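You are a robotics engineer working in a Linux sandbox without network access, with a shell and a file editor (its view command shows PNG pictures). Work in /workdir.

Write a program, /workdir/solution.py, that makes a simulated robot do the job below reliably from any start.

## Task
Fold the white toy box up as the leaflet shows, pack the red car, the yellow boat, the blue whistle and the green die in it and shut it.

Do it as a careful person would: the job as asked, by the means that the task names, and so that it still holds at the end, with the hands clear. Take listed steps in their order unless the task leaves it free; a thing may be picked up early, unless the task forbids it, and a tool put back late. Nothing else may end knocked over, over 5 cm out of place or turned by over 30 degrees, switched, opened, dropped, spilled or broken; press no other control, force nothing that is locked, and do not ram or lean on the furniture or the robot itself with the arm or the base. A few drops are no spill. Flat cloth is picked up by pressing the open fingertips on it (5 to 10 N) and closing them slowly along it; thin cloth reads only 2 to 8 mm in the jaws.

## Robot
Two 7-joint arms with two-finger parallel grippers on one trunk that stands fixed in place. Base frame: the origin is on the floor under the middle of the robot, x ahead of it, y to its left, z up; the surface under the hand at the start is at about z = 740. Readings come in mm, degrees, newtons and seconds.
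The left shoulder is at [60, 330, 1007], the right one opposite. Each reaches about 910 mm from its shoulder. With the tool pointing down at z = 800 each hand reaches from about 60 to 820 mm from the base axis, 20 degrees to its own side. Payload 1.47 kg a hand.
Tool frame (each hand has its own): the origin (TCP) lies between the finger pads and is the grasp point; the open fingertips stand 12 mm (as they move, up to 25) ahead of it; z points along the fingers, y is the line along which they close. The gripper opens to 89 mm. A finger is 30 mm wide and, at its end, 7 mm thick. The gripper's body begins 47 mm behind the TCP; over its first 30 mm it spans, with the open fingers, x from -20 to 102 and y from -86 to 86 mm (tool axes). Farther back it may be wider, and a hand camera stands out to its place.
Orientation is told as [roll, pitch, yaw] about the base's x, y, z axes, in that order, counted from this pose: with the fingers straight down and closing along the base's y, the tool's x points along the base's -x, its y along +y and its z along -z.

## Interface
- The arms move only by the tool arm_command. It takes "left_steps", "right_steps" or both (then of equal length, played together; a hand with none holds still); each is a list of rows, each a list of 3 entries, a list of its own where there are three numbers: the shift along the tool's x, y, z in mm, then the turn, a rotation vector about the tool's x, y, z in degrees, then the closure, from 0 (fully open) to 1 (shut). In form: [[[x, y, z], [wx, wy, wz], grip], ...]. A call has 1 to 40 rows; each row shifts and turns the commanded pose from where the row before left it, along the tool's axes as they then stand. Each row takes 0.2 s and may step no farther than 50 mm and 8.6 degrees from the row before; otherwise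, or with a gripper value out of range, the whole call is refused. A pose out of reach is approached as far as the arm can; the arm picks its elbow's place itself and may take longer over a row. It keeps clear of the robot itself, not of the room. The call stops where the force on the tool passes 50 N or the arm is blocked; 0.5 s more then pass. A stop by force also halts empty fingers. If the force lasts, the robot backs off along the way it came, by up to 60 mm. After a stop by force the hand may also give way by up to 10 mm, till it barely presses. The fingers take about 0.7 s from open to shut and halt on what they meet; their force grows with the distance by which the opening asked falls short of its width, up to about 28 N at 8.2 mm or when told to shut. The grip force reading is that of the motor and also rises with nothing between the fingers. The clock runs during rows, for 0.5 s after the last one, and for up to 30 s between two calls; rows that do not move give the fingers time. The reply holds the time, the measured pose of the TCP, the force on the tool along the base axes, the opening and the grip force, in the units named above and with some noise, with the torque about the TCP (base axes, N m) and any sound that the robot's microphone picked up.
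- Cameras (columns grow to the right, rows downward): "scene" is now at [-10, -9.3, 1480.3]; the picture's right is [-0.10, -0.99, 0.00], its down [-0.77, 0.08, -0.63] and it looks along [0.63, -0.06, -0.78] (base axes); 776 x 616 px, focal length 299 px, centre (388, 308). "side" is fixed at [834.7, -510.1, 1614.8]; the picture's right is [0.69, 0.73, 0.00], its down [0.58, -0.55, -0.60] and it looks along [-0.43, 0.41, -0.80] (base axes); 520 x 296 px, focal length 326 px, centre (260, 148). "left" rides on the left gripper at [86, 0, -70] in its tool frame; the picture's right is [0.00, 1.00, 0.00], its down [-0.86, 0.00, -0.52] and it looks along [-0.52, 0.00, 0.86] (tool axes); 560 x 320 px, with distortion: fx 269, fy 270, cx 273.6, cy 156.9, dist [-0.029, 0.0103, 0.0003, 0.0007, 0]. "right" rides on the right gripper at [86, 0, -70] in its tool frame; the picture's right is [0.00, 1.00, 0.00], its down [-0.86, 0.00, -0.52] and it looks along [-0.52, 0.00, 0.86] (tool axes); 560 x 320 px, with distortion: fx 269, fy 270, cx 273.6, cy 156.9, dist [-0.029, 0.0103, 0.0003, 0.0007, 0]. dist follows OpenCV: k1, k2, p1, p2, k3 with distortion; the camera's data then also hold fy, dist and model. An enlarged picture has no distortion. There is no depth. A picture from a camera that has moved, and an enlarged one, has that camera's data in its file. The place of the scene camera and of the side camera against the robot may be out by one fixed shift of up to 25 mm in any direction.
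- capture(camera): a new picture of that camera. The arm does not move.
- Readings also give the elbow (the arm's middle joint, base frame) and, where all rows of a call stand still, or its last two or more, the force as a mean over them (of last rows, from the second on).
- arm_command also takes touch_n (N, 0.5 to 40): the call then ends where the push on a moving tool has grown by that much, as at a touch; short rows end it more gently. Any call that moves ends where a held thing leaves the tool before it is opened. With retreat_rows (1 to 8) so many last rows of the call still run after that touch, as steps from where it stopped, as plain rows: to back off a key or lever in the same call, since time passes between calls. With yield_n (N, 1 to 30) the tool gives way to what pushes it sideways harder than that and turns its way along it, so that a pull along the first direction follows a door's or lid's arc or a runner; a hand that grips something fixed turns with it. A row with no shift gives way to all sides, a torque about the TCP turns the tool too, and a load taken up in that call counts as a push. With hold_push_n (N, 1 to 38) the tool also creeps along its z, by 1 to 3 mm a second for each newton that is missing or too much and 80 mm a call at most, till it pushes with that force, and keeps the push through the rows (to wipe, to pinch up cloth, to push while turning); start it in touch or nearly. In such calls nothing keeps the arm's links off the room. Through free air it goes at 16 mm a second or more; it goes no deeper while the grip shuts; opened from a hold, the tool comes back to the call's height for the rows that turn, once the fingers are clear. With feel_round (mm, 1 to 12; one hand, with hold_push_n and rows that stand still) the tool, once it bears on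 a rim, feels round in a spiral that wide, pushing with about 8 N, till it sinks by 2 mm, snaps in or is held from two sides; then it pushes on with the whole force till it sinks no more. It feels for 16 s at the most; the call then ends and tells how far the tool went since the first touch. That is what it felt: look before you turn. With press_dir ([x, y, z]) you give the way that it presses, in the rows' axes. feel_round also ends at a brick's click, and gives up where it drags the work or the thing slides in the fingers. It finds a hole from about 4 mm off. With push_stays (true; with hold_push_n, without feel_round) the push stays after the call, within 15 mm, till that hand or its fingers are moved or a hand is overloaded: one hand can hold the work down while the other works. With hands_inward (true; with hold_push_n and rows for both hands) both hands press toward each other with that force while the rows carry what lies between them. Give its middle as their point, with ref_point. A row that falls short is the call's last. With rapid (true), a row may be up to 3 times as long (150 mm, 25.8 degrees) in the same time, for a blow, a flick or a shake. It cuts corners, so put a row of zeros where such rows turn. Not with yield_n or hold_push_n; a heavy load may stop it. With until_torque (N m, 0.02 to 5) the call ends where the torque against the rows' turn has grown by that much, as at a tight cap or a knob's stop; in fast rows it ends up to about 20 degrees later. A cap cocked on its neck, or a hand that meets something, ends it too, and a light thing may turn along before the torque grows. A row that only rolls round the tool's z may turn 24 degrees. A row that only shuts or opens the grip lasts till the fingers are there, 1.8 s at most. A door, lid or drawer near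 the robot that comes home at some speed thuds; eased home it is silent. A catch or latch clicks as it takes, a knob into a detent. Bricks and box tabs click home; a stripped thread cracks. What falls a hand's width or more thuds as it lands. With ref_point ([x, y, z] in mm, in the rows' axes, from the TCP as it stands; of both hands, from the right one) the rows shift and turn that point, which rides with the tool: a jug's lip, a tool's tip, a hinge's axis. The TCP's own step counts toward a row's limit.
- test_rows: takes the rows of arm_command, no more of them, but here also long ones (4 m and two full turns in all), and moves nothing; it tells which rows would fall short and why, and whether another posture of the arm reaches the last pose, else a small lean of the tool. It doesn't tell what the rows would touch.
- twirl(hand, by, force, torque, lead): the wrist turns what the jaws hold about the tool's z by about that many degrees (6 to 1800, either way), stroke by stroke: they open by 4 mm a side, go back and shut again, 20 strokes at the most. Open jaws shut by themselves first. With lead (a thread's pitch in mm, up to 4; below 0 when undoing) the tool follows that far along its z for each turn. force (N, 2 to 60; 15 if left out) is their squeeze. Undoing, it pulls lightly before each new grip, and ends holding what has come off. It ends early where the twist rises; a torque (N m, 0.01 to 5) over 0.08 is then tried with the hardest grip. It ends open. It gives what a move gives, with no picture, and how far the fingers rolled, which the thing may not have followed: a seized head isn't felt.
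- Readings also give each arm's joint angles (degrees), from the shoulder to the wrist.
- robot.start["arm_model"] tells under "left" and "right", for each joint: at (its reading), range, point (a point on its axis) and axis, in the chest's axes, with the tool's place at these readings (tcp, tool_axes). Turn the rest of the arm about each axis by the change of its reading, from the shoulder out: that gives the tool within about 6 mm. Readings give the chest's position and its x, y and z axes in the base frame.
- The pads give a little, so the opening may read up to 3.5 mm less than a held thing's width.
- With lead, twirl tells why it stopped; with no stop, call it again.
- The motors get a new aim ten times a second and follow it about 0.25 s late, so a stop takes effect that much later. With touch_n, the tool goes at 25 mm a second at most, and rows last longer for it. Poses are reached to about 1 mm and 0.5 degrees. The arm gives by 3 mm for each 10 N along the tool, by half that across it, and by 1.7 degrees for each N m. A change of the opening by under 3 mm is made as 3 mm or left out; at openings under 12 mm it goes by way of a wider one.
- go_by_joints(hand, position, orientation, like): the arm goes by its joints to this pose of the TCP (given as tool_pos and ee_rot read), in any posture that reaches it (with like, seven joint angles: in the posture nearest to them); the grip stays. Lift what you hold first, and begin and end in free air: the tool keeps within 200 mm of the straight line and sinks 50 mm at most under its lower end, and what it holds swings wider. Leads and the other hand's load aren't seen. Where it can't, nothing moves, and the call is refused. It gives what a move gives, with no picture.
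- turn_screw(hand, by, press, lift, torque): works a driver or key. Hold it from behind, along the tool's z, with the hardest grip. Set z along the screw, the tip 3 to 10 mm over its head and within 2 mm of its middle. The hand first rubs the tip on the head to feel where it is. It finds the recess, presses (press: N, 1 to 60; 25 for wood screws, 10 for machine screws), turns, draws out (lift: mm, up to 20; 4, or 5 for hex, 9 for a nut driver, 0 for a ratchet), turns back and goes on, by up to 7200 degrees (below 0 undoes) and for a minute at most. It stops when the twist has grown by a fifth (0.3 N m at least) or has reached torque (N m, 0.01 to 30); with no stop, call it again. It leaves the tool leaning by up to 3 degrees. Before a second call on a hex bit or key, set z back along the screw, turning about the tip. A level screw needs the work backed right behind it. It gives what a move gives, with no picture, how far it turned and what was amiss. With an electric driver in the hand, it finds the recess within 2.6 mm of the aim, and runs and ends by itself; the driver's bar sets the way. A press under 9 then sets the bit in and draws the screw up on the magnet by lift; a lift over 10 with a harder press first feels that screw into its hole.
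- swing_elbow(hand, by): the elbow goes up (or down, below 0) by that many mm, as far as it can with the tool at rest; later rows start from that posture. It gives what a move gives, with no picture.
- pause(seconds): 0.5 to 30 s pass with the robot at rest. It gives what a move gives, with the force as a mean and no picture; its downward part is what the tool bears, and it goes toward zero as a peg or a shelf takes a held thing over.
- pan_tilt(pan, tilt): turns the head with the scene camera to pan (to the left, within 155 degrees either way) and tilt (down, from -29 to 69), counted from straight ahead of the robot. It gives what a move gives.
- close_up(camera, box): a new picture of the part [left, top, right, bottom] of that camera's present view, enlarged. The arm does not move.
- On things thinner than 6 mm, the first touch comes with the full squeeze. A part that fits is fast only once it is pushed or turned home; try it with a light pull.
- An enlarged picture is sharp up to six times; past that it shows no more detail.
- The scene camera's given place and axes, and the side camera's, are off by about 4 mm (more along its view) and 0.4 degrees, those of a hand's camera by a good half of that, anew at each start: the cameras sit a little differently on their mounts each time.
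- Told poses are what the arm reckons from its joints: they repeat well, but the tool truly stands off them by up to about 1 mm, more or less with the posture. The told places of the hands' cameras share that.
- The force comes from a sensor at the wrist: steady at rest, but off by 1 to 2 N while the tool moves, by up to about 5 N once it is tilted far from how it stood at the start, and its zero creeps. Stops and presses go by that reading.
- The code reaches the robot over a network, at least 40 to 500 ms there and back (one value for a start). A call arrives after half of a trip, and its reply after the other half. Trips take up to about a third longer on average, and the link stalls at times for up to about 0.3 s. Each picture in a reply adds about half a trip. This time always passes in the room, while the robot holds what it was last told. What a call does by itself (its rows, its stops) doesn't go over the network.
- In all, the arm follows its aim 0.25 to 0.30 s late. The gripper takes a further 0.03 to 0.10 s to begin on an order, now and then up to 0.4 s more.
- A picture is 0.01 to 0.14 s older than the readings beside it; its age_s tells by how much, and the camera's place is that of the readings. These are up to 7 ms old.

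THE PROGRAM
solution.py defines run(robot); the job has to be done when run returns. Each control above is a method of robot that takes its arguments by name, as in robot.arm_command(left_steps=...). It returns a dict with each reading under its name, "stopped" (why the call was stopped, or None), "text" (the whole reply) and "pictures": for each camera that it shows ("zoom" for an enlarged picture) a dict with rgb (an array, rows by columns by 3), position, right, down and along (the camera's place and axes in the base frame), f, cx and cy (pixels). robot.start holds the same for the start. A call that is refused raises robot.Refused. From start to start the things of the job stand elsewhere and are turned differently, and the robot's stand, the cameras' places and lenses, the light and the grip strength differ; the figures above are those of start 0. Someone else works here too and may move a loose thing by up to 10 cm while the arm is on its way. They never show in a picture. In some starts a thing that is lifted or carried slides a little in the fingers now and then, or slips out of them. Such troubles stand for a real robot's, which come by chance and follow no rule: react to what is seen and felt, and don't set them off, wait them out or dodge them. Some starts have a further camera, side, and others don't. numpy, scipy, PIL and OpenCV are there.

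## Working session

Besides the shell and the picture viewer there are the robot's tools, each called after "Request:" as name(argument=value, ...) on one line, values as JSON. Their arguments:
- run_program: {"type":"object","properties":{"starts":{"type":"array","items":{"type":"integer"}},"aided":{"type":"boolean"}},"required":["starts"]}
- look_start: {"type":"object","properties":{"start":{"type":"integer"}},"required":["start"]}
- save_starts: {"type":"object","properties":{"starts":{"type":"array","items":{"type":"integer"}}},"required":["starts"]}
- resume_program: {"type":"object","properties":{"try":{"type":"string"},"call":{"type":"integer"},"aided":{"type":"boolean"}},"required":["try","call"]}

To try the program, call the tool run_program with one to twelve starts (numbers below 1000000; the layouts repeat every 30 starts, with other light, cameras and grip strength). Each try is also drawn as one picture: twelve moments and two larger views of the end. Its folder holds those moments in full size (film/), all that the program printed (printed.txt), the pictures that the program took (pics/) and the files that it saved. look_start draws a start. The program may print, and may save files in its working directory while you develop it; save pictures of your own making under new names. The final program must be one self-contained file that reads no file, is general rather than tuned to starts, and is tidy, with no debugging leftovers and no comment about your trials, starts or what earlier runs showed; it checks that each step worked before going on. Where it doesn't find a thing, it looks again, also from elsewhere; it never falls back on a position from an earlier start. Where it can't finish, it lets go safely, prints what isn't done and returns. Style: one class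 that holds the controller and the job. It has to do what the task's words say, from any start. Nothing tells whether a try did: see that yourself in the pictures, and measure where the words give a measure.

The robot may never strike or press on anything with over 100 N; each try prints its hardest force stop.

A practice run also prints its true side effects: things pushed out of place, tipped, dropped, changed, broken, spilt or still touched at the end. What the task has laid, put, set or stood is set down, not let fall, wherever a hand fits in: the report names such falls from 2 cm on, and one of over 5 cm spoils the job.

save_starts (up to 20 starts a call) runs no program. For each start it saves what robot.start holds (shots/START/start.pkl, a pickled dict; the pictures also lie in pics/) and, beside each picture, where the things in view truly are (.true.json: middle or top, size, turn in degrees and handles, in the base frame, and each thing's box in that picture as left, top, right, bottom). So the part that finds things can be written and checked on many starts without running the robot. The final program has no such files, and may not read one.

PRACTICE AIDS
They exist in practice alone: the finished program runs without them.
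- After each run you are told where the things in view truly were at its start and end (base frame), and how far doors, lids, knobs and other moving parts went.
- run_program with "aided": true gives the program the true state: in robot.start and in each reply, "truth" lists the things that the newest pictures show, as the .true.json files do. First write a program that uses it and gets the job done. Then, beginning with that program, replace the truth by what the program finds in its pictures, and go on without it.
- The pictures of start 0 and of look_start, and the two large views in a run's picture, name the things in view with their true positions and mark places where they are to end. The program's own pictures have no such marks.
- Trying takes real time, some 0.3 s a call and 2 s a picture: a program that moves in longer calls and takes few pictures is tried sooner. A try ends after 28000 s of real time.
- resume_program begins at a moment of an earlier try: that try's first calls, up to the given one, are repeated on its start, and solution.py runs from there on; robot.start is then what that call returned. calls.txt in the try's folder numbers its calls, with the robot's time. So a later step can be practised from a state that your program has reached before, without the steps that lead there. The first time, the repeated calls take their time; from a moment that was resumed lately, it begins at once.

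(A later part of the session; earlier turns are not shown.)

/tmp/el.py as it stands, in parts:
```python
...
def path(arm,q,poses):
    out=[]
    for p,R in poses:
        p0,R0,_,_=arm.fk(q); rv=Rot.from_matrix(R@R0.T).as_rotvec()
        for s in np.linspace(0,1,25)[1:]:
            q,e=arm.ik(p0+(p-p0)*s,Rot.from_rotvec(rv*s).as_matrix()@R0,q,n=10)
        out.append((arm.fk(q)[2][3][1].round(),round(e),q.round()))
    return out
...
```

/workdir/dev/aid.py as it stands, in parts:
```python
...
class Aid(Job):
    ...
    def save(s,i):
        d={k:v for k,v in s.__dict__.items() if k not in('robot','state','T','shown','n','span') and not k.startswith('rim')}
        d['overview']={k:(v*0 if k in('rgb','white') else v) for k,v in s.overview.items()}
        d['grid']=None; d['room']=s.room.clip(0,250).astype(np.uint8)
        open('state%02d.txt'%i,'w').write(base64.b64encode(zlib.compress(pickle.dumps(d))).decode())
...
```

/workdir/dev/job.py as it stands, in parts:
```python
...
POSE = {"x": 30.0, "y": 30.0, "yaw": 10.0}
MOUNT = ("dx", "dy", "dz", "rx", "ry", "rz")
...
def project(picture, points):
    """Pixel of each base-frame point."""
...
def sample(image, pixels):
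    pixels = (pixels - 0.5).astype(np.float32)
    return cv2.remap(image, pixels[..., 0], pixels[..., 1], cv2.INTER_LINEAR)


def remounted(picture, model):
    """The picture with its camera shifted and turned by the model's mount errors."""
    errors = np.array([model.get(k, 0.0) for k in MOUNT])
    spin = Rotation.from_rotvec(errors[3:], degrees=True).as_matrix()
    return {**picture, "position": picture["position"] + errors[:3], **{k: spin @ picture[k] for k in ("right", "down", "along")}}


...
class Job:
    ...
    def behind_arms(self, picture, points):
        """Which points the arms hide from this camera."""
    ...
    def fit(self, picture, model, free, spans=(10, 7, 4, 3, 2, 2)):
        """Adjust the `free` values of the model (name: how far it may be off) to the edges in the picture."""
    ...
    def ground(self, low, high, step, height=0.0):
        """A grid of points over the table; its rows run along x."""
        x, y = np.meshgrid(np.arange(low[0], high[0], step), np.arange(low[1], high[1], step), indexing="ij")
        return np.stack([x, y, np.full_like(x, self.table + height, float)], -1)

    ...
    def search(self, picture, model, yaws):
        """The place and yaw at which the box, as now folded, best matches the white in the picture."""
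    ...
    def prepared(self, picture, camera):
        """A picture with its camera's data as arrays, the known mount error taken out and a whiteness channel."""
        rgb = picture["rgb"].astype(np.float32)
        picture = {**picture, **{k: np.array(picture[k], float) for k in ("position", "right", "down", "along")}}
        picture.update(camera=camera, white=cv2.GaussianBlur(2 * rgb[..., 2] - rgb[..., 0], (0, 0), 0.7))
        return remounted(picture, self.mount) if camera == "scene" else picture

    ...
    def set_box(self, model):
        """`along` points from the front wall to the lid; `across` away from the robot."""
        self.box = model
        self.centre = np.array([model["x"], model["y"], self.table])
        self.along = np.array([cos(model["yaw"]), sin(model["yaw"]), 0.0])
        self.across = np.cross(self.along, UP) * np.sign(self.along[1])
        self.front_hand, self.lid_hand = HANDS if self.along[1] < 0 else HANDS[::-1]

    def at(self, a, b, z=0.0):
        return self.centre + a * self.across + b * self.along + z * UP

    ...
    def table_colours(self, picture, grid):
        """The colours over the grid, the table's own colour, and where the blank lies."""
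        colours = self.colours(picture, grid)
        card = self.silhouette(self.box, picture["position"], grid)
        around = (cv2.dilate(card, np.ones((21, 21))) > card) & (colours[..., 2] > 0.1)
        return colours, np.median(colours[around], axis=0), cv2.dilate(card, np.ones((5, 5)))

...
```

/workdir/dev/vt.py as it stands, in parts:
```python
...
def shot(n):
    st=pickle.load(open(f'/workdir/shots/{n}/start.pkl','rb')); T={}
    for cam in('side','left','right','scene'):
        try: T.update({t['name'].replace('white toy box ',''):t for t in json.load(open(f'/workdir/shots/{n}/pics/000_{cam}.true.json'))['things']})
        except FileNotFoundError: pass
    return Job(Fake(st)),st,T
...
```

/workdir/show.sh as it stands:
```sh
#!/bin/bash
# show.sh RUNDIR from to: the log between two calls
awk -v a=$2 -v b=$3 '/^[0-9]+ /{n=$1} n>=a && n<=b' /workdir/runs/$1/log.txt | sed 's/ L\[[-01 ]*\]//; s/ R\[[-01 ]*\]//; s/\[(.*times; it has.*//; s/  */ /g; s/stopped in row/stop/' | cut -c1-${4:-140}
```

View /workdir/dev/leaf.png

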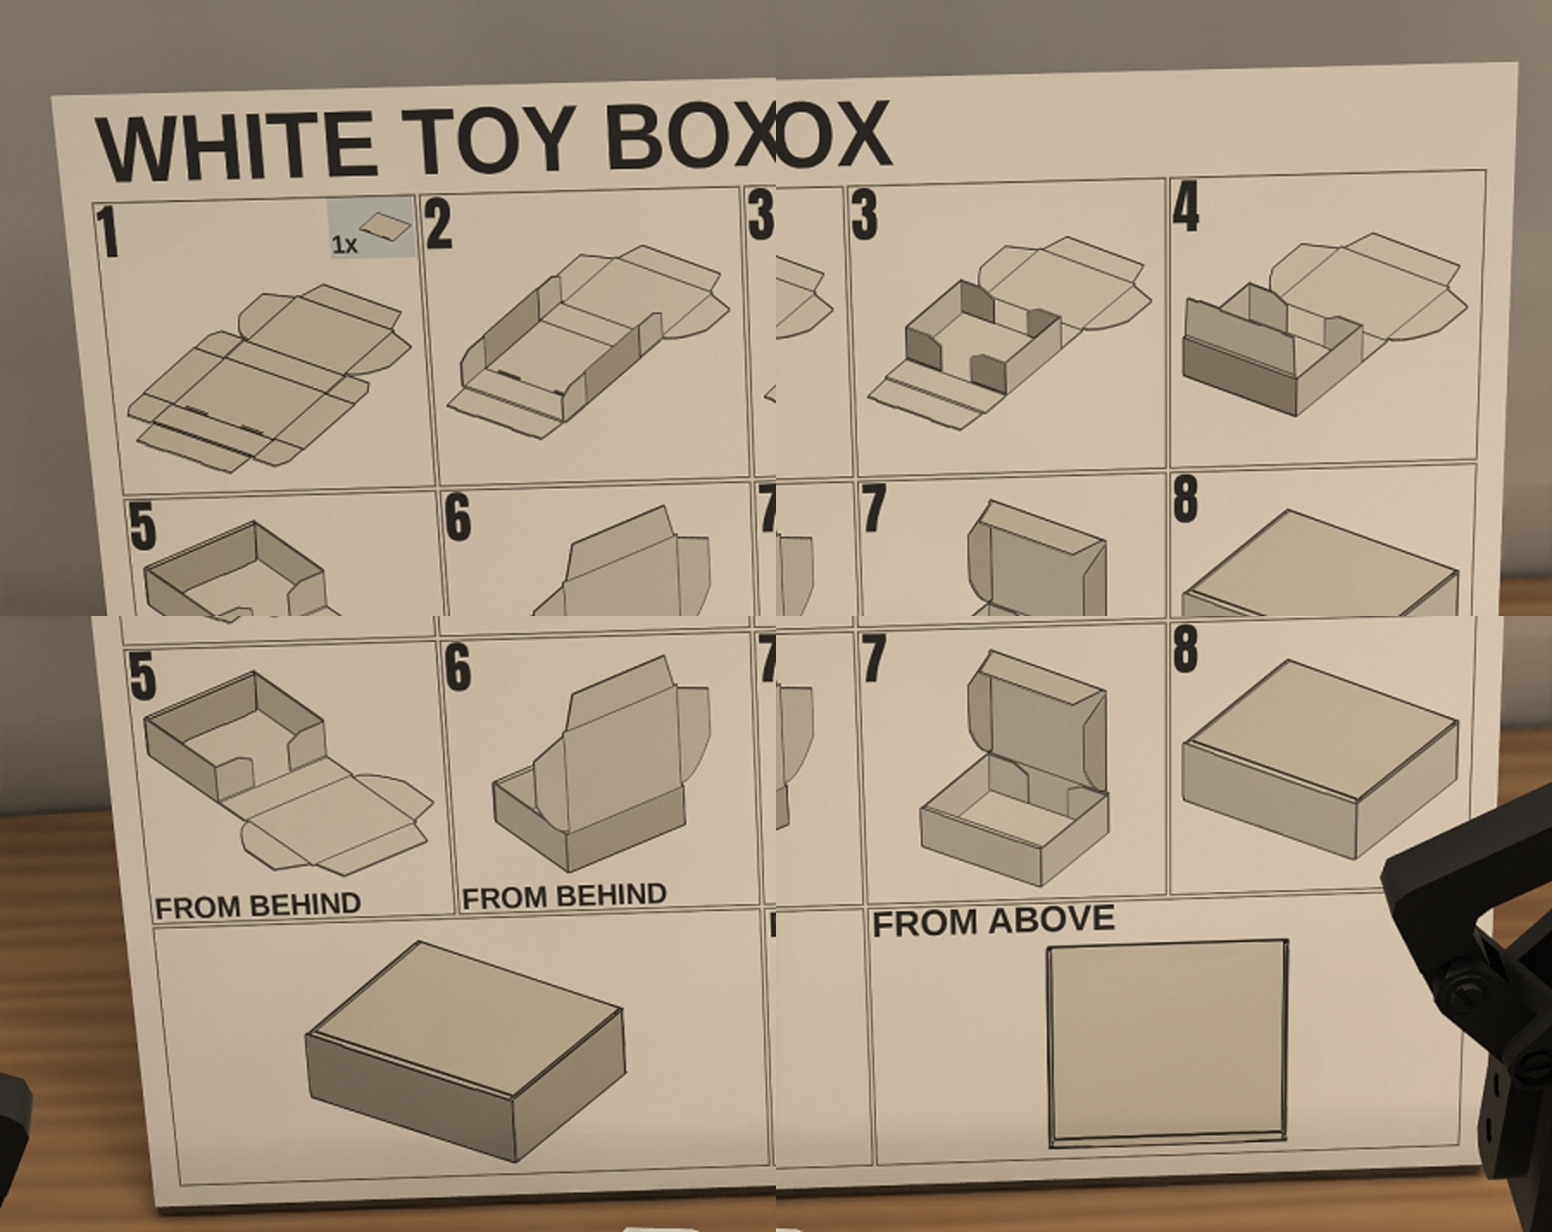

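```bash
cd /workdir; ./show.sh 059_start3 28 66 170 | sed "s/\[('hardest.*//"; echo; ./show.sh 059_start9 36 54 170 | sed "s/\[('hardest.*//"; echo; ./show.sh 059_start8 108 124 170 | sed "s/\[('hardest.*//"; cat dev/lib.py; cat /tmp/el2.py
```

```text
43 59s l[-141. -200.2 92. ] w51.9 e333 
 TOY 44 left red car misfit 0.23 [639. 337.5] err[ 4. -1.5 -0.4]
45 61s l[-136.5 -205.2 31.2] w51.9 e332 
46 63s l[-137. -205. 2.2] w51.9 e332 
47 64s l[-136.8 -205. 0.5] w28.0 e332 
48 68s l[-143.8 -218.5 53.4] w28.0 e357 stop 15 (left hand): the arm was blocked (forearm on somethi [('the left forearm leant on something, up ', ''), ('hardest press of
Trying again: the left hand did not get there: stop 15 (left hand): the arm was blocked (forearm on something outside); the commanded pose is now the measured one
49 72s l[-143.3 -219. 0.4] w28.0 e360 stop 14 (left hand): the force on the tool changed by as muc 
50 73s l[-143.3 -219. 1.4] w40.5 e359 
51 74s l[-144.1 -219.2 86. ] w40.5 e355 
52 75s l[-143.4 -218.9 129.7] w40.5 e353 
53 77s go_by_joints l[-313.5 -43.3 277.3] w40.5 e330 
 TOY 55 scene red car misfit 0.10 [638.6 350.5] err[-3.4 -1.5 0.7]
 TOY 57 scene red car misfit 0.10 [638.7 350.6] err[-3.3 -1.4 0.1]
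58 80s l[-144.7 -216.2 92. ] w50.8 e335 
 TOY 59 left red car misfit 0.24 [643.4 348. ] err[ 1.4 -4. 2. ]
60 82s l[-139. -216.3 29.9] w50.8 e334 
61 83s l[-139.7 -216.3 1.8] w50.8 e334 
62 85s l[-139.6 -216.6 0.3] w28.0 e334 L[0 1 2] 
63 89s l[-151.5 -231. 52.7] w28.0 e356 stop 13 (left hand): the arm was blocked (forearm on somethi [('the left forearm leant on something, up ', ''), ('hardest press of 
Trying again: the left hand did not get there: stop 13 (left hand): the arm was blocked (forearm on something outside); the commanded pose is now the measured one
64 92s l[-151. -230.7 0.5] w28.0 e359 stop 14 (left hand): the force on the tool changed by as muc 
65 93s l[-151. -230.7 1.4] w40.5 e359 
66 94s l[-151.2 -230.7 86.1] w40.5 e355 

43 78s l[197.4 245.9 94.9] w51.7 e324 
 TOY 44 left red car misfit 0.13 [672.5 321.3] err[-1.5 2.3 -0.7]
45 81s l[199.8 251.3 32.4] w51.7 e323 
46 83s l[199.5 251.3 3.7] w51.7 e323 
47 85s l[199.5 251.3 1.3] w27.9 e323 
48 89s l[235.1 246.5 54.8] w27.9 e371 stop 19 (left hand): the arm was blocked; the commanded pose [('the left forearm leant on something, up ', ''), ('hardest press of b
Trying again: the left hand did not get there: stop 19 (left hand): the arm was blocked; the commanded pose is now the measured one
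49 93s l[236.4 246.6 2.1] w27.9 e371 [('the left forearm leant on something, up ', ''), ('hardest press of base, trunk or arm so f', '35 N')]
50 95s l[236.3 244.3 3.9] w40.3 e372 [('the left forearm leant on something, up ', ''), ('hardest press of base, trunk or arm so f', '35 N')]
51 96s l[232.6 240.9 8.7] w40.3 e371 stop 2 (left hand): the arm was blocked; the commanded pose [('the left forearm leant on something, up ', ''), ('hardest press of bas
While letting go: the left hand did not get there: stop 2 (left hand): the arm was blocked; the commanded pose is now the measured one
52 97s l[229.7 241. 13.4] w40.3 e371 stop 2 (left hand): the arm was blocked; the commanded pose [('the left forearm leant on something, up ', ''), ('hardest press of bas
While letting go: the left hand did not get there: stop 2 (left hand): the arm was blocked; the commanded pose is now the measured one
53 100s l[230.4 241.3 129.3] w40.3 e364 
54 103s go_by_joints l[-73.3 270.3 276.5] w40.3 e330 
 TOY 56 scene red car misfit 0.21 [704.1 315.6] err[-4.9 -3.4 0.2]
 TOY 58 scene yellow boat misfit 0.34 [ 717.9 -337.7] err[-7.1 2.3 0. ]
 TOY 60 scene blue whistle misfit 0.20 [ 464.2 -362.1] err[-5.8 4.9 -2.6]
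 TOY 62 scene green die misfit 0.35 [691.9 404.5] err[ 1.9 -3.5 71.2]
 SEE 63 scene 0.98 [499.9 51.8 95.7] err[-0.1 -0.2 -0.3] 

108 175s r[-148.4 18.4 1.5] w0.0 e136 L[ 2 -1 31] R[-12 0 8] 
109 176s r[-148.4 18.5 1.6] w0.0 e136 L[ 2 -1 31] R[-12 3 4] 
110 177s r[-148.3 18.7 1.7] w0.0 e136 L[ 2 -1 31] R[-12 4 1] 
111 178s r[-147.6 18.8 4.7] w0.0 e137 L[ 2 -1 32] R[-10 4 2] Rs=9 box[595 184 741] 160/0 
112 180s r[-145.2 19.1 14. ] w0.0 e139 L[ 2 -1 31] R[-10 4 2] Rs=20 
113 181s r[-140.1 19.1 23.9] w0.0 e140 L[ 2 -1 31] R[-8 3 3] Rs=32 
114 183s r[-130.2 19.3 32.8] w0.0 e142 L[ 2 -1 31] R[-4 1 2] Rs=50 
115 184s r[-124.2 20. 36. ] w0.0 e143 L[ 2 -1 31] R[-3 0 0] Rs=58 
116 187s r[-62.3 21.5 44.4] w0.0 e146 L[ 3 -1 31] R[-1 0 2] Rs=127 
117 189s r[-136.7 20. 34.1] w0.0 e141 L[ 4 -1 30] R[-9 0 7] Rs=37 
118 192s r[-52.8 18.7 25. ] w0.0 e142 L[ 4 -1 30] R[-14 1 11] Rfe=-32 Rs=153 Rbe=-32 
119 201s pause L[ 3 -1 31] R[0 2 3] Rfe=-68 Rs=160 Rbe=-68 
120 204s r[-130.8 21.8 14. ] w0.0 e140 L[ 3 -1 31] Rfe=-37 Rs=95 Rbe=-37 
Trying again: the right hand did not get there: 9 mm short
121 205s r[-130.5 21.9 13.1] w12.1 e140 L[ 3 -1 31] 
122 207s r[-130.9 21.6 73.2] w12.1 e147 L[ 3 -1 31] 
123 208s r[-131. 22. 129.5] w12.1 e150 L[ 2 -1 31] 
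124 212s go_by_joints r[ -2.8 531.9 276.6] w12.1 e332 L[ 3 -1 31] 
import numpy as np, cv2, time
from scipy.spatial.transform import Rotation as Rot
np.set_printoptions(precision=1, suppress=True, linewidth=200)
R0=np.diag([-1.,1.,-1.])
def unit(v):
    v=np.asarray(v,float); return v/np.linalg.norm(v)
def rot(axis,deg): return Rot.from_rotvec(unit(axis)*np.radians(deg)).as_matrix()
def frame(z,y):
    z=unit(z); y=np.asarray(y,float); y=unit(y-z*(y@z)); return np.stack([np.cross(y,z),y,z],1)
def framex(z,x):
    z=unit(z); x=np.asarray(x,float); x=unit(x-z*(x@z)); return np.stack([x,np.cross(z,x),z],1)
class Dev:
    def __init__(s,robot):
        s.r=robot; s.cams=dict(robot.start.get('pictures',{})); s.last=dict(robot.start); s.T={}; s.fresh={}; s.take(robot.start)
        s.cmd={h:s.pose(h) for h in ('left','right')}
        s.grip={h:float(np.clip(1-s.last[h+'_gripper_width']/89,0,1)) for h in ('left','right')}
        for h in s.grip:
            if s.grip[h]>.95: s.grip[h]=1.
            if s.grip[h]<.02: s.grip[h]=0.
    def take(s,r):
        s.last.update(r)
        for t in r.get('truth',[]) or []: k=t['name'].replace('white toy box ',''); s.T[k]=t; s.fresh[k]=s.last['clock']
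        return r
    def pose(s,h):
        return np.array(s.last[h+'_tool_pos'],float), Rot.from_euler('xyz',s.last[h+'_ee_rot'],degrees=True).as_matrix()@R0
    def rows(s,h,way,step=40,turn=8):
        p,R=s.cmd[h]; out=[]; g=s.grip[h]
        for w in way:
            q=p if w[0] is None else np.asarray(w[0],float); Q=R if len(w)<2 or w[1] is None else w[1]
            g1=w[2] if len(w)>2 and w[2] is not None else g
            rv=Rot.from_matrix(R.T@Q).as_rotvec()
            n=max(1,int(np.ceil(max(np.linalg.norm(q-p)/step,np.degrees(np.linalg.norm(rv))/turn)-1e-6)))
            if len(w)>3: n=max(n,w[3])
            d=(q-p)/n; dR=Rot.from_rotvec(rv/n).as_matrix()
            for i in range(n):
                out.append([(R.T@d).tolist(),np.degrees(rv/n).tolist(),float(g+(g1-g)*(i+1)/n) if len(w)>3 else float(g1)]); R=R@dR
            p=q; g=g1
        return out,(p,R),g
    def move(s,left=None,right=None,step=40,turn=8,quiet=False,**kw):
        a={}; end={}
        for h,w in (('left',left),('right',right)):
            if w is not None:
                a[h],end[h],s.grip[h]=s.rows(h,w,step,turn)
        n=max(len(v) for v in a.values())
        for h in a: a[h]+=[[[0,0,0],[0,0,0],s.grip[h]]]*(n-len(a[h]))
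        for i in range(0,n,40):
            r=s.take(s.r.arm_command(**{h+'_steps':a[h][i:i+40] for h in a},**kw))
            if r['stopped']: break
        for h in a:
            s.cmd[h]=s.pose(h) if (r['stopped'] or any(k.startswith(h+' hand out of reach') for k in r) or np.linalg.norm(s.pose(h)[0]-end[h][0])>8 or 'hold_push_n' in kw or 'yield_n' in kw) else end[h]
        if not quiet or r['stopped'] or any('reach' in k or 'leant' in k for k in r):
            extra=[k for k in r if k not in ('stopped','text','truth','pictures','clock','chest position','chest axes','head pan, tilt') and not k.startswith(('left_','right_')) and 'joints allow' not in k and not k.startswith('stop')]
            print('t=%.1f'%r['clock'],' '.join('%s p%s err%s F%s w%.1f'%(h[0],s.pose(h)[0],s.pose(h)[0]-end[h][0],np.array(r[h+'_force']),r[h+'_gripper_width']) for h in a),' '.join('| %s F%s'%(h[0],np.array(r[h+'_force'])) for h in ('left','right') if h not in a),(r['stopped'] or '')[:90],[(k,r[k]) for k in extra] or '')
        return r
    def go(s,h,*way,**kw): return s.move(**{h:list(way)},**kw)
    def joints(s,h,p,R,**kw):
        e=Rot.from_matrix(R@R0.T).as_euler('xyz',degrees=True)
        r=s.take(s.r.go_by_joints(hand=h,position=list(map(float,p)),orientation=e.tolist(),**kw)); s.cmd[h]=s.pose(h)
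        print('joints',h,s.pose(h)[0],np.array(r[h+'_joint angles']),r['stopped'] or '')
        return r
    def posture(s,h,p,R):
        import pickle
        if not hasattr(s,'arm'):
            s.arm={k:Arm(MODEL[k]) for k in MODEL}
        a=s.arm[h]; best=None
        for j7 in (-120,0,120):
          for j5 in (-60,0,60):
            q0=np.array([25,15,0,100,j5,60,j7],float)
            pull=np.array([25,15,0,100,0,60,0.])
            q,e=a.ik(p,R,q0,pull)
            c=e*100+np.sum((np.abs(q-a.rng.mean(1))/(np.diff(a.rng)[:,0]/2))**4)+abs(q[2])/90+(5 if q[5]<5 else 0)
            if best is None or c<best[0]: best=(c,q,e)
        return best[1]
    def fly(s,h,p,R):
        q=s.posture(h,p,R); print('like',q)
        return s.joints(h,p,R,like=q.tolist())
    def cap(s,cam='scene'): return s.take(s.r.capture(camera=cam))
    def zoom(s,P,size=300,cam='scene'):
        c=s.cams.get(cam)
        if c is None or cam in('left','right'): c=s.cams[cam]=s.cap(cam)['pictures'][cam]
        d=np.asarray(P,float)-c['position']; z=d@np.array(c['along'])
        u=c['cx']+c['f']*(d@np.array(c['right']))/z; v=c['cy']+c['f']*(d@np.array(c['down']))/z
        H,W=c['rgb'].shape[:2]; w=c['f']*size/z/2; hh=w*H/W
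        u=np.clip(u,w,W-w); v=np.clip(v,hh,H-hh)
        return s.take(s.r.close_up(camera=cam,box=[int(u-w),int(v-hh),int(u+w),int(v+hh)]))
    def angles(s):
        print('   ',{k:t['now'] for k,t in s.T.items() if 'now' in t and abs(t['now'])>1.5}, s.T['white toy box']['centre'],s.T['white toy box']['yaw'],s.T['white toy box']['tilt'])
    def box(s):
        b=s.T['white toy box']; s.B=rot([0,0,1],b['yaw']); s.c=np.array(b['centre'],float); s.c[2]=740
        L={'back wall':(0,72),'front wall':(0,-72),'left side':(-86,0),'right side':(86,0)}
        A=[(0,0)]+[L[k] for k in L if k in s.T and s.fresh.get(k)==s.fresh['white toy box']]; W=[b['centre'][:2]]+[s.T[k]['pivot'][:2] for k in L if k in s.T and s.fresh.get(k)==s.fresh['white toy box']]
        A=np.array(A,float); W=np.array(W,float)
        s.c[:2]=(W-A@s.B[:2,:2].T).mean(0)
    def P(s,x,y,z): return s.c+s.B@np.array([x,y,z],float)
    def V(s,x,y,z): return s.B@np.array([x,y,z],float)
class Arm:
    def __init__(s,m,chest=(0,0,1007.)):
        s.at=np.array(m['at']); s.rng=np.array(m['range']); s.pt=np.array(m['point'])+chest
        s.ax=np.array([unit(a) for a in m['axis']]); s.tcp=np.array(m['tcp'])+chest
        u,_,vt=np.linalg.svd(np.array(m['tool_axes']).T); s.R=u@vt
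    def fk(s,q):
        R=np.eye(3); t=np.zeros(3); P=[]; A=[]
        M=Rot.from_rotvec(s.ax*np.radians(q-s.at)[:,None]).as_matrix()
        for i in range(7):
            P.append(R@s.pt[i]+t); A.append(R@s.ax[i])
            t=t+R@(s.pt[i]-M[i]@s.pt[i]); R=R@M[i]
        return R@s.tcp+t,R@s.R,np.array(P),np.array(A)
    def ik(s,p,R,q0,pull=None,n=60):
        q=np.array(q0,float)
        for it in range(n):
            c,C,P,A=s.fk(q)
            e=np.r_[p-c,200*Rot.from_matrix(R@C.T).as_rotvec()]
            J=np.vstack([np.cross(A,c-P).T,200*A.T])
            Ji=J.T@np.linalg.inv(J@J.T+100*np.eye(6))
            dq=Ji@e
            if pull is not None and it<n-8:
                dq+=(np.eye(7)-np.linalg.pinv(J)@J)@np.radians(pull-q)*.3
            elif np.abs(e).max()<.05: break
            dq*=min(1,.3/max(np.abs(dq).max(),1e-9))
            q=np.clip(q+np.degrees(dq),s.rng[:,0]+2,s.rng[:,1]-2)
        return q,np.abs(e).max()
MODEL={'left': {'at': [25.67, -12.48, -18.23, 121.11, -4.2, 70.88, -170.83], 'range': [[-175.0, 175.0], [-116.0, 118.0], [-175.0, 175.0], [-3.0, 181.0], [-175.0, 175.0], [-95.0, 178.0], [-175.0, 175.0]], 'point': [[60.0, 330.0, 0.0], [60.0, 330.0, 0.0], [2.9, 357.4, 286.1], [53.9, 351.1, 296.9], [399.2, 300.9, 257.3], [399.2, 300.9, 257.3], [474.1, 288.9, 160.2]], 'axis': [[0.0, 0.0, -1.0], [0.4332, 0.9013, 0.0], [0.1948, -0.0936, -0.9764], [0.1361, 0.9884, -0.0676], [-0.9323, 0.1509, 0.3287], [0.1603, 0.9871, 0.0015], [0.0011, -0.0017, 1.0]], 'slides': [False, False, False, False, False, False, False], 'tcp': [474.0, 289.1, 10.4], 'tool_axes': [[-1.0, 0.001, 0.0011], [0.001, 1.0, 0.0017], [-0.0011, 0.0017, -1.0]]}, 'right': {'at': [98.88, -41.1, -57.69, 113.19, -33.81, 91.59, -132.11], 'range': [[-175.0, 175.0], [-116.0, 118.0], [-175.0,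 175.0], [-3.0, 181.0], [-175.0, 175.0], [-95.0, 178.0], [-175.0, 175.0]], 'point': [[60.0, -330.0, 0.0], [60.0, -330.0, 0.0], [89.7, -520.3, 220.8], [130.3, -492.6, 239.2], [390.8, -268.8, 312.6], [390.8, -268.8, 312.6], [441.7, -212.6, 215.5]], 'axis': [[0.0, 0.0, 1.0], [-0.988, -0.1543, 0.0], [0.1014, -0.6495, 0.7535], [-0.6263, 0.5468, 0.5556], [0.6705, 0.7415, 0.0262], [-0.7417, 0.6707, -0.0008], [-0.0005, -0.0017, -1.0]], 'slides': [False, False, False, False, False, False, False], 'tcp': [441.6, -212.8, 65.7], 'tool_axes': [[-1.0, 0.0003, 0.0005], [0.0003, 1.0, -0.0017], [-0.0005, -0.0017, -1.0]]}}
Z=np.array([0,0,1.])
import sys; sys.path.insert(0,'dev')
from lib import Arm,MODEL,Rot,np
from job import tool_frame,turn,UP,unit
def go(arm,q,p,R):
    p0,R0,_,_=arm.fk(q); rv=Rot.from_matrix(R@R0.T).as_rotvec()
    for s in np.linspace(0,1,15)[1:]:
        q,e=arm.ik(p0+(p-p0)*s,Rot.from_rotvec(rv*s).as_matrix()@R0,q,n=10)
    return q,e
def tuck(arm,q):
    p,R,P,A=arm.fk(q)
    for _ in range(150):
        c,C,P,A=arm.fk(q); J=np.vstack([np.cross(A,c-P).T,200*A.T]); n=np.linalg.svd(J)[2][-1]
        cand=[arm.ik(p,R,q+s*n*2,n=6) for s in(-1,1)]
        cand=[(arm.fk(a)[2][3][2],a) for a,e in cand if e<.5]
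        if not cand: break
        z,a=max(cand,key=lambda t:t[0])
        if z<=P[3][2]+.01: break
        q=a
    return q
arm=Arm(MODEL['left']); along=np.array([0,1.,0])
for X in (340,380,440,480,560,610):
    for cam,lean,b0 in((-1,25,-10),(1,25,-30)):
        c=np.array([X,-50,740.])
        q,e=arm.ik(np.array([400,313,1040.]),tool_frame([1,0]),[0,0,0,100,0,75,0])
        def sw(t,back=0):
            spin=turn(np.cross(UP,along),t); F=spin@tool_frame(cam*along,-along,lean)
            return c+[-86,0,0]+72*along+spin@(UP*29-along*(72-b0))-(back+23)*F[:,2],F
        o=[]
        for pose in [sw(0,100),sw(0),sw(55),sw(75),sw(91),sw(44)]:
            q,e=go(arm,q,*pose); y=arm.fk(q)[2][3][1]; t=''
            if y>330: q=tuck(arm,q); t='>%d'%arm.fk(q)[2][3][1]
            o.append('%d%s%s'%(y,t,'(e%d)'%e if e>1 else ''))
        print(X,cam,lean,o)
```

```bash
cd /workdir; cat dev/vt.py | head -60; ls runs/059_start9 runs/059_start9/pics | head -60; for s in 0 2 5 6 8; do echo "== $s"; grep -E "Rs=|Ls=|fe=|be=" runs/059_start$s/log.txt | head -44 | sed 's/.*\] \([RL][sfb]\)/\1/; s/box.*//' | tr '\n' '|' | cut -c1-700; echo; done
```

```text
import sys,json,pickle,time; sys.path.insert(0,'/workdir/dev')
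from job import *
np.set_printoptions(precision=1,suppress=True,linewidth=200)
class Fake:
    def __init__(s,st): s.start=st
def shot(n):
    st=pickle.load(open(f'/workdir/shots/{n}/start.pkl','rb')); T={}
    for cam in('side','left','right','scene'):
        try: T.update({t['name'].replace('white toy box ',''):t for t in json.load(open(f'/workdir/shots/{n}/pics/000_{cam}.true.json'))['things']})
        except FileNotFoundError: pass
    return Job(Fake(st)),st,T
def overlay(j,p,m):
    im=p['rgb'].copy(); e=j.edges(p,m,1.5)
    for q,s in zip(e['pixel'],e['strength']): cv2.circle(im,tuple(((q-.5)*16).astype(int)),24,(0,200,0) if s>.5 else (255,0,0),-1,cv2.LINE_AA,4)
    return im
runs/059_start9:
calls.txt
film
film.png
fit004.jpg
fit012.jpg
fit015.jpg
fit018.jpg
fit022.jpg
fit026.jpg
fit028.jpg
fit063.jpg
fit067.jpg
fit096.jpg
fit099.jpg
fit109.jpg
fit113.jpg
fit123.jpg
fit127.jpg
fit137.jpg
fit146.jpg
fit150.jpg
fit160.jpg
fit164.jpg
fit174.jpg
fit178.jpg
fit188.jpg
fit192.jpg
fit202.jpg
fit211.jpg
fit215.jpg
fit225.jpg
fit229.jpg
fit239.jpg
fit243.jpg
fit253.jpg
fit257.jpg
fit267.jpg
log.txt
pics
printed.txt
room.png
solution.py
state01.txt

runs/059_start9/pics:
000_left.json
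000_left.png
000_right.json
000_right.png
000_scene.json
000_scene.png
000_side.json
000_side.png
004_scene.json
004_scene.png
005_zoom.json
005_zoom.png
016_zoom.json
016_zoom.png
== 0
Rs=4 |Rs=13   |Rs=25   |Rs=39   |Rs=114   |Rs=56 |Rfe=-15 Rs=147 Rbe=-14   |Rfe=-28 Rs=149 Rbe=-28   |Rfe=-13 Rs=88 Rbe=-13   |Rs=94 |Rs=88   |Ls=2 |Ls=5   |Ls=14   |Ls=25   |Ls=37   |Ls=45   |Ls=116   |Ls=58   |Lbe=-8 Ls=144 Lfe=-8   |Lbe=-20 Ls=146 Lfe=-20   |Lbe=-7 Ls=86 Lfe=-7   |  SEE 128 scene 0.92 [509.2  48.8 270.6] err[ 0.2 -0.2 -0.4] ns=89 nfe=-13 fs=87 ffe=-7|  SEE 132 scene 0.89 [509.   48.8 270.6] err[ 0.  -0.2 -0.4] ns=89 nfe=-13 fs=87 ffe=-7|Rfe=155 Rs=84   |Rfe=92   |Ls=83 Lfe=153   |Lfe=90   |  SEE 148 scene 0.90 [508.7  48.7 270.6] err[-0.3 -0.3 -0.4] ns=87 nfe=89 fs=84 ffe=91|  SEE 149 scene 0.97 [508.6  48.5 270.6] err[-0.4 -0.5 -0.4] ns=85 nfe=89 nbe=-13 fs=83 ffe=91 fbe

== 2
Rs=1 |Rs=12   |Rs=24   |Rs=38   |Rs=46   |Rs=113 |Rs=55   |Rs=147 Rfe=-16 Rbe=-16   |Rs=150 Rfe=-28 Rbe=-28   |Rs=89 Rfe=-13 Rbe=-12   |Rs=94 |Rs=89   |Ls=3   |Ls=13   |Ls=23   |Ls=36   |Ls=46   |Ls=117   |Ls=58   |Lbe=-10 Ls=144 Lfe=-10   |Lbe=-25 Ls=148 Lfe=-25   |Lbe=-11 Ls=87 Lfe=-11   |  SEE 145 scene 0.90 [506.7  49.6 270.7] err[ 1.7  0.6 -0.3] ns=90 nfe=-13 fs=88 ffe=-10|  SEE 148 scene 0.90 [506.8  49.6 270.6] err[ 0.8  0.6 -0.4] ns=90 nfe=-13 fs=88 ffe=-10|Rs=86 Rfe=152   |Rs=84 Rfe=90 |Ls=83 Lfe=155   |Lfe=92   |  SEE 164 scene 0.89 [506.7  49.7 270.7] err[ 1.7  0.7 -0.3] ns=87 nfe=86 fs=86 ffe=90|  SEE 165 scene 0.97 [506.8  49.6 270.7] err[ 1.8  0.6 -0.3] ns=86 nfe=86 nbe=-13 fs=

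== 5
Rs=3   |Rs=13   |Rs=24   |Rs=38 |Rs=43   |Rs=116   |Rs=60   |Rfe=-12 Rs=145 Rbe=-12   |Rfe=-25 Rs=148 Rbe=-25   |Rfe=-11 Rs=87 Rbe=-11   |Rs=94   |Rs=88 |Ls=1 |Ls=3   |Ls=13 |Ls=24   |Ls=35   |Ls=46   |Ls=114   |Ls=58   |Ls=143 Lbe=-7 Lfe=-7   |Ls=146 Lbe=-18 Lfe=-18   |Ls=86 Lbe=-5 Lfe=-5   |  SEE 129 scene 0.93 [554.3  50.2 270.8] err[-0.7  1.2 -0.2] ns=89 nfe=-11 fs=86 ffe=-5|  SEE 132 scene 0.90 [554.7  50.3 270.7] err[-0.3  1.3 -0.3] ns=89 nfe=-11 fs=86 ffe=-5|Rfe=152 Rs=84   |Rfe=90   |Ls=81 Lfe=151   |Lfe=150   |Ls=80 Lfe=89   |  SEE 148 scene 0.91 [554.6  50.3 270.8] err[-0.4  1.3 -0.2] ns=85 nfe=86 fs=84 ffe=89|  SEE 149 scene 0.98 [554.6  50.2 270.8] err[-0.4  1.2 -0.2] ns=85 nfe=8

== 6
Rs=3   |Rs=13 |Rs=24   |Rs=7   |Rs=10   |Rs=20 |Rs=32   |Rs=46   |Rs=54   |Rs=119   |Rs=61   |Rfe=-21 Rs=149 Rbe=-21   |Rfe=-43 Rs=153 Rbe=-43   |Rfe=-21 Rs=91 Rbe=-21   |Rfe=-34 Rs=153 Rbe=-34   |Rfe=-54 Rs=156 Rbe=-54   |Rfe=-29 Rs=93 Rbe=-28 |Rs=94   |Rs=93 |Ls=1 |Ls=4 |Ls=14 |Ls=24 |Ls=37   |Ls=48   |Ls=119   |Ls=59   |Lfe=-11 Ls=145 Lbe=-11 |Lfe=-27 Ls=149 Lbe=-27 |Lfe=-12 Ls=88 Lbe=-12   |  SEE 183 scene 0.78 [508.8  50.7 270.5] err[ 1.8  1.7 -0.5] ns=94 nfe=-5 fs=88 ffe=-11|  SEE 186 scene 0.74 [509.1  50.9 270.5] err[ 1.1  0.9 -0.5] ns=94 nfe=-5 fs=89 ffe=-11|Rfe=150 Rs=88   |Rfe=89   |Lfe=154 Ls=84   |Lfe=91   |  SEE 202 scene 0.84 [508.6  50.6 270.6] err[ 1.6  1.6 -0.4] ns=92 nfe=8

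== 8
Rs=11   |Rs=23 |Rs=6   |Rs=9 |Rs=20   |Rs=32   |Rs=50   |Rs=58   |Rs=127   |Rs=37   |Rfe=-32 Rs=153 Rbe=-32   |Rfe=-68 Rs=160 Rbe=-68   |Rfe=-37 Rs=95 Rbe=-37   |Rfe=-47 Rs=154 Rbe=-47   |Rfe=-57 Rs=156 Rbe=-57   |Rfe=-37 Rs=95 Rbe=-37   |Ls=2 |Ls=4   |Ls=14   |Ls=26   |Ls=37   |Ls=46   |Ls=116   |Ls=58   |Lbe=-10 Ls=144 Lfe=-10   |Lbe=-24 Ls=148 Lfe=-24   |Lbe=-10 Ls=87 Lfe=-10   |  SEE 184 scene 0.78 [504.4  50.9 270. ] err[-0.6 -0.1  0. ] ns=95 fs=88 ffe=-9|  SEE 187 scene 0.73 [505.3  51.3 270. ] err[-0.7 -0.7 -0. ] ns=95 fs=88 ffe=-9|Rfe=-32 Rs=92   |Rfe=153 Rs=89   |Rfe=90   |Ls=82 Lfe=155   |Lfe=92   |  SEE 203 scene 0.86 [505.1  51.1 270.1] err[-0.9 -0.9  0.1] ns=93 nfe=87 fs=86 ffe=
```

```bash
cd /workdir; ls runs/059_start9/pics | grep png | head -20; cat runs/059_start9/pics/016_zoom.json | head -c 600; echo; python3 -c "
from PIL import Image
import glob
fs=sorted(glob.glob('runs/059_start9/pics/0[12]*_left.png')+glob.glob('runs/059_start9/pics/0[12]*_right.png'))[:4]
print(fs)
im=Image.new('RGB',(1120+776,640))
for i,f in enumerate(fs): im.paste(Image.open(f),(560*(i%2),320*(i//2)))
im.paste(Image.open('runs/059_start9/pics/004_scene.png'),(1120,0))
im.save('/tmp/v.png')"
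```

```text
000_left.png
000_right.png
000_scene.png
000_side.png
004_scene.png
005_zoom.png
016_zoom.png
020_left.png
024_left.png
029_right.png
035_right.png
038_zoom.png
039_zoom.png
040_scene.png
041_scene.png
042_zoom.png
043_scene.png
044_zoom.png
045_scene.png
046_zoom.png
{"position": [-11.7, 3.8, 1477.7], "right": [0.0428, -0.9991, 0.0], "down": [-0.7942, -0.034, -0.6067], "along": [0.6062, 0.026, -0.7949], "f": 1143.0, "cx": 504.4, "cy": 240.1, "age_s": 0.016}
['runs/059_start9/pics/020_left.png', 'runs/059_start9/pics/024_left.png', 'runs/059_start9/pics/029_right.png']
```

View /tmp/v.png

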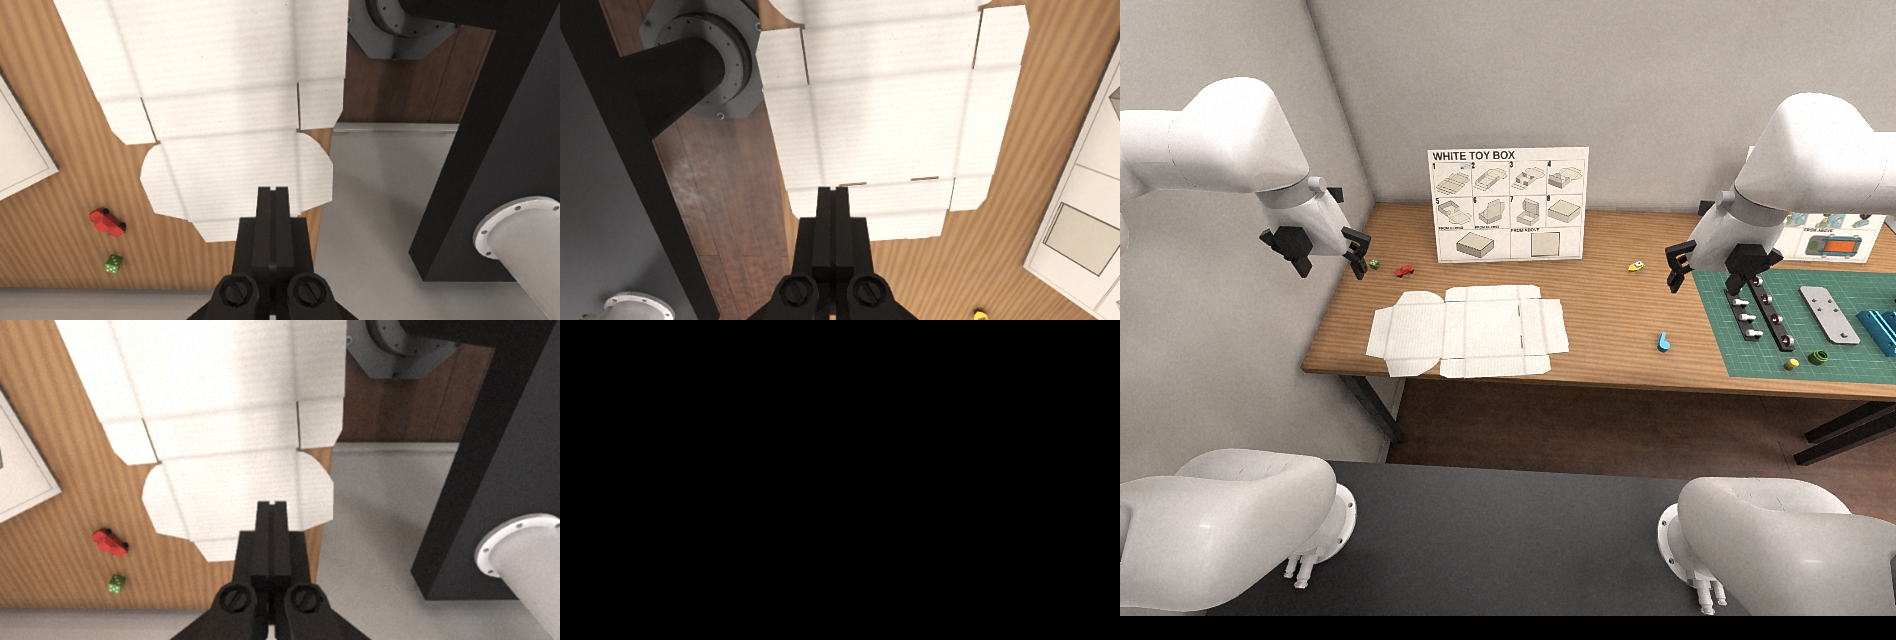

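```bash
cd /workdir; cat > /tmp/e1.py <<'EOF'
import sys; sys.path.insert(0,'/workdir/dev')
from vt import *
rows=[]
for n in range(20):
    j,st,T=shot(n); b=T['white toy box']
    p=j.prepared(st['pictures']['scene'],'scene')
    m=j.search(p,j.box,range(0,360,3)); m=j.fit(p,m,{**POSE,'dz':20.},spans=(20,14,10,7,5))
    j.set_box({**j.box,'x':b['centre'][0],'y':b['centre'][1],'yaw':b['yaw']+90})
    m=j.fit(p,{**j.box,'dx':j.box['x']-m['x'],'dy':j.box['y']-m['y'],'dz':m['dz']},dict(zip(MOUNT,(15,15,15,.4,.4,.4))))
    p=remounted(p,m)
    floor=np.array([[j.at(a,b_,2) for a in range(-70,71,10)] for b_ in range(-50,110,10)])
    j.gains['scene']=1/np.percentile(sample(p['rgb'],project(p,floor)).reshape(-1,3),70,axis=0).astype(np.float32)
    grid=j.ground((50,-450),(j.centre[0]+100,450),1.5)
    col,tab,card=j.table_colours(p,grid)
    like=np.clip(1-np.linalg.norm((col-tab)/[25,.4,.4*tab[2]],axis=-1),0,1)
    ok=(1-card)*~j.behind_arms(p,grid)
    prof=(like*ok).sum(1)/(ok.sum(1)+1)
    cp=grid[np.argmax(np.cumsum((prof-.3)[::-1])[::-1]),0,0]
    rise=((like[4:]-like[:-4])*ok[2:-2]).sum(1); e=grid[np.argmax(np.convolve(rise,np.ones(3),'same'))+2,0,0]
    i=int((cp-50)/1.5)
    print(n,'cp',cp,'step',e,(prof[max(i-16,0):i+20:2]*10).round().astype(int))
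    im=sample(p['rgb'],project(p,j.ground((150,-450),(500,450),2.0)))[::-1,::-1]; cv2.putText(im:=im.copy(),str(n),(5,20),0,.7,(255,0,0),2); rows.append(im)
cv2.imwrite('/tmp/v.png',np.vstack([np.hstack(rows[i:i+4]) for i in range(0,20,4)])[:,:,::-1])
EOF
python3 /tmp/e1.py
```

```text
0 cp 363.5 step 363.5 [0 0 0 0 0 0 0 0 4 6 7 6 6 7 7 6 6 6]
1 cp 413.0 step 411.5 [0 0 0 0 0 0 0 1 5 7 7 7 7 7 6 6 6 6]
2 cp 413.0 step 413.0 [0 0 0 0 0 0 0 1 4 6 7 7 7 7 7 7 7 8]
3 cp 411.5 step 411.5 [0 0 0 0 0 0 0 0 3 7 8 8 8 8 8 8 8 8]
4 cp 362.0 step 362.0 [0 0 0 0 0 0 0 0 4 7 7 7 7 7 7 7 7 7]
5 cp 462.5 step 462.5 [0 0 0 0 0 0 0 0 3 8 8 8 8 8 8 8 8 8]
6 cp 363.5 step 363.5 [0 0 0 0 0 0 0 0 4 6 7 7 7 7 7 7 7 7]
7 cp 363.5 step 362.0 [0 0 0 0 0 0 0 0 5 6 6 6 6 6 6 6 6 6]
8 cp 411.5 step 411.5 [0 0 0 0 0 0 0 1 4 7 8 8 8 7 7 8 8 7]
9 cp 362.0 step 360.5 [0 0 0 0 0 0 0 0 5 5 5 6 5 5 5 6 5 5]
10 cp 413.0 step 413.0 [0 0 0 0 0 0 0 0 4 7 6 6 6 6 6 5 5 5]
11 cp 362.0 step 362.0 [0 0 0 0 0 0 0 0 3 8 8 8 8 8 8 8 8 8]
12 cp 413.0 step 413.0 [0 0 0 0 0 0 0 0 5 8 8 8 8 9 8 8 8 9]
13 cp 212.0 step 212.0 [0 0 0 0 0 0 0 0 6 7 7 7 7 7 7 7 7 7]
14 cp 462.5 step 461.0 [0 0 0 0 0 0 0 0 7 8 8 8 8 8 8 8 8 8]
15 cp 461.0 step 462.5 [0 0 0 0 0 0 0 1 3 6 8 8 8 8 8 8 8 8]
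16 cp 362.0 step 362.0 [0 0 0 0 0 0 0 0 4 7 7 7 7 7 7 7 7 7]
17 cp 410.0 step 410.0 [0 0 0 0 0 0 0 0 3 5 6 6 6 6 6 6 6 6]
18 cp 413.0 step 413.0 [0 0 0 0 0 0 0 0 5 8 8 8 8 8 8 8 8 8]
19 cp 362.0 step 360.5 [0 0 0 0 0 0 0 2 5 7 7 7 7 7 7 7 7 7]
```

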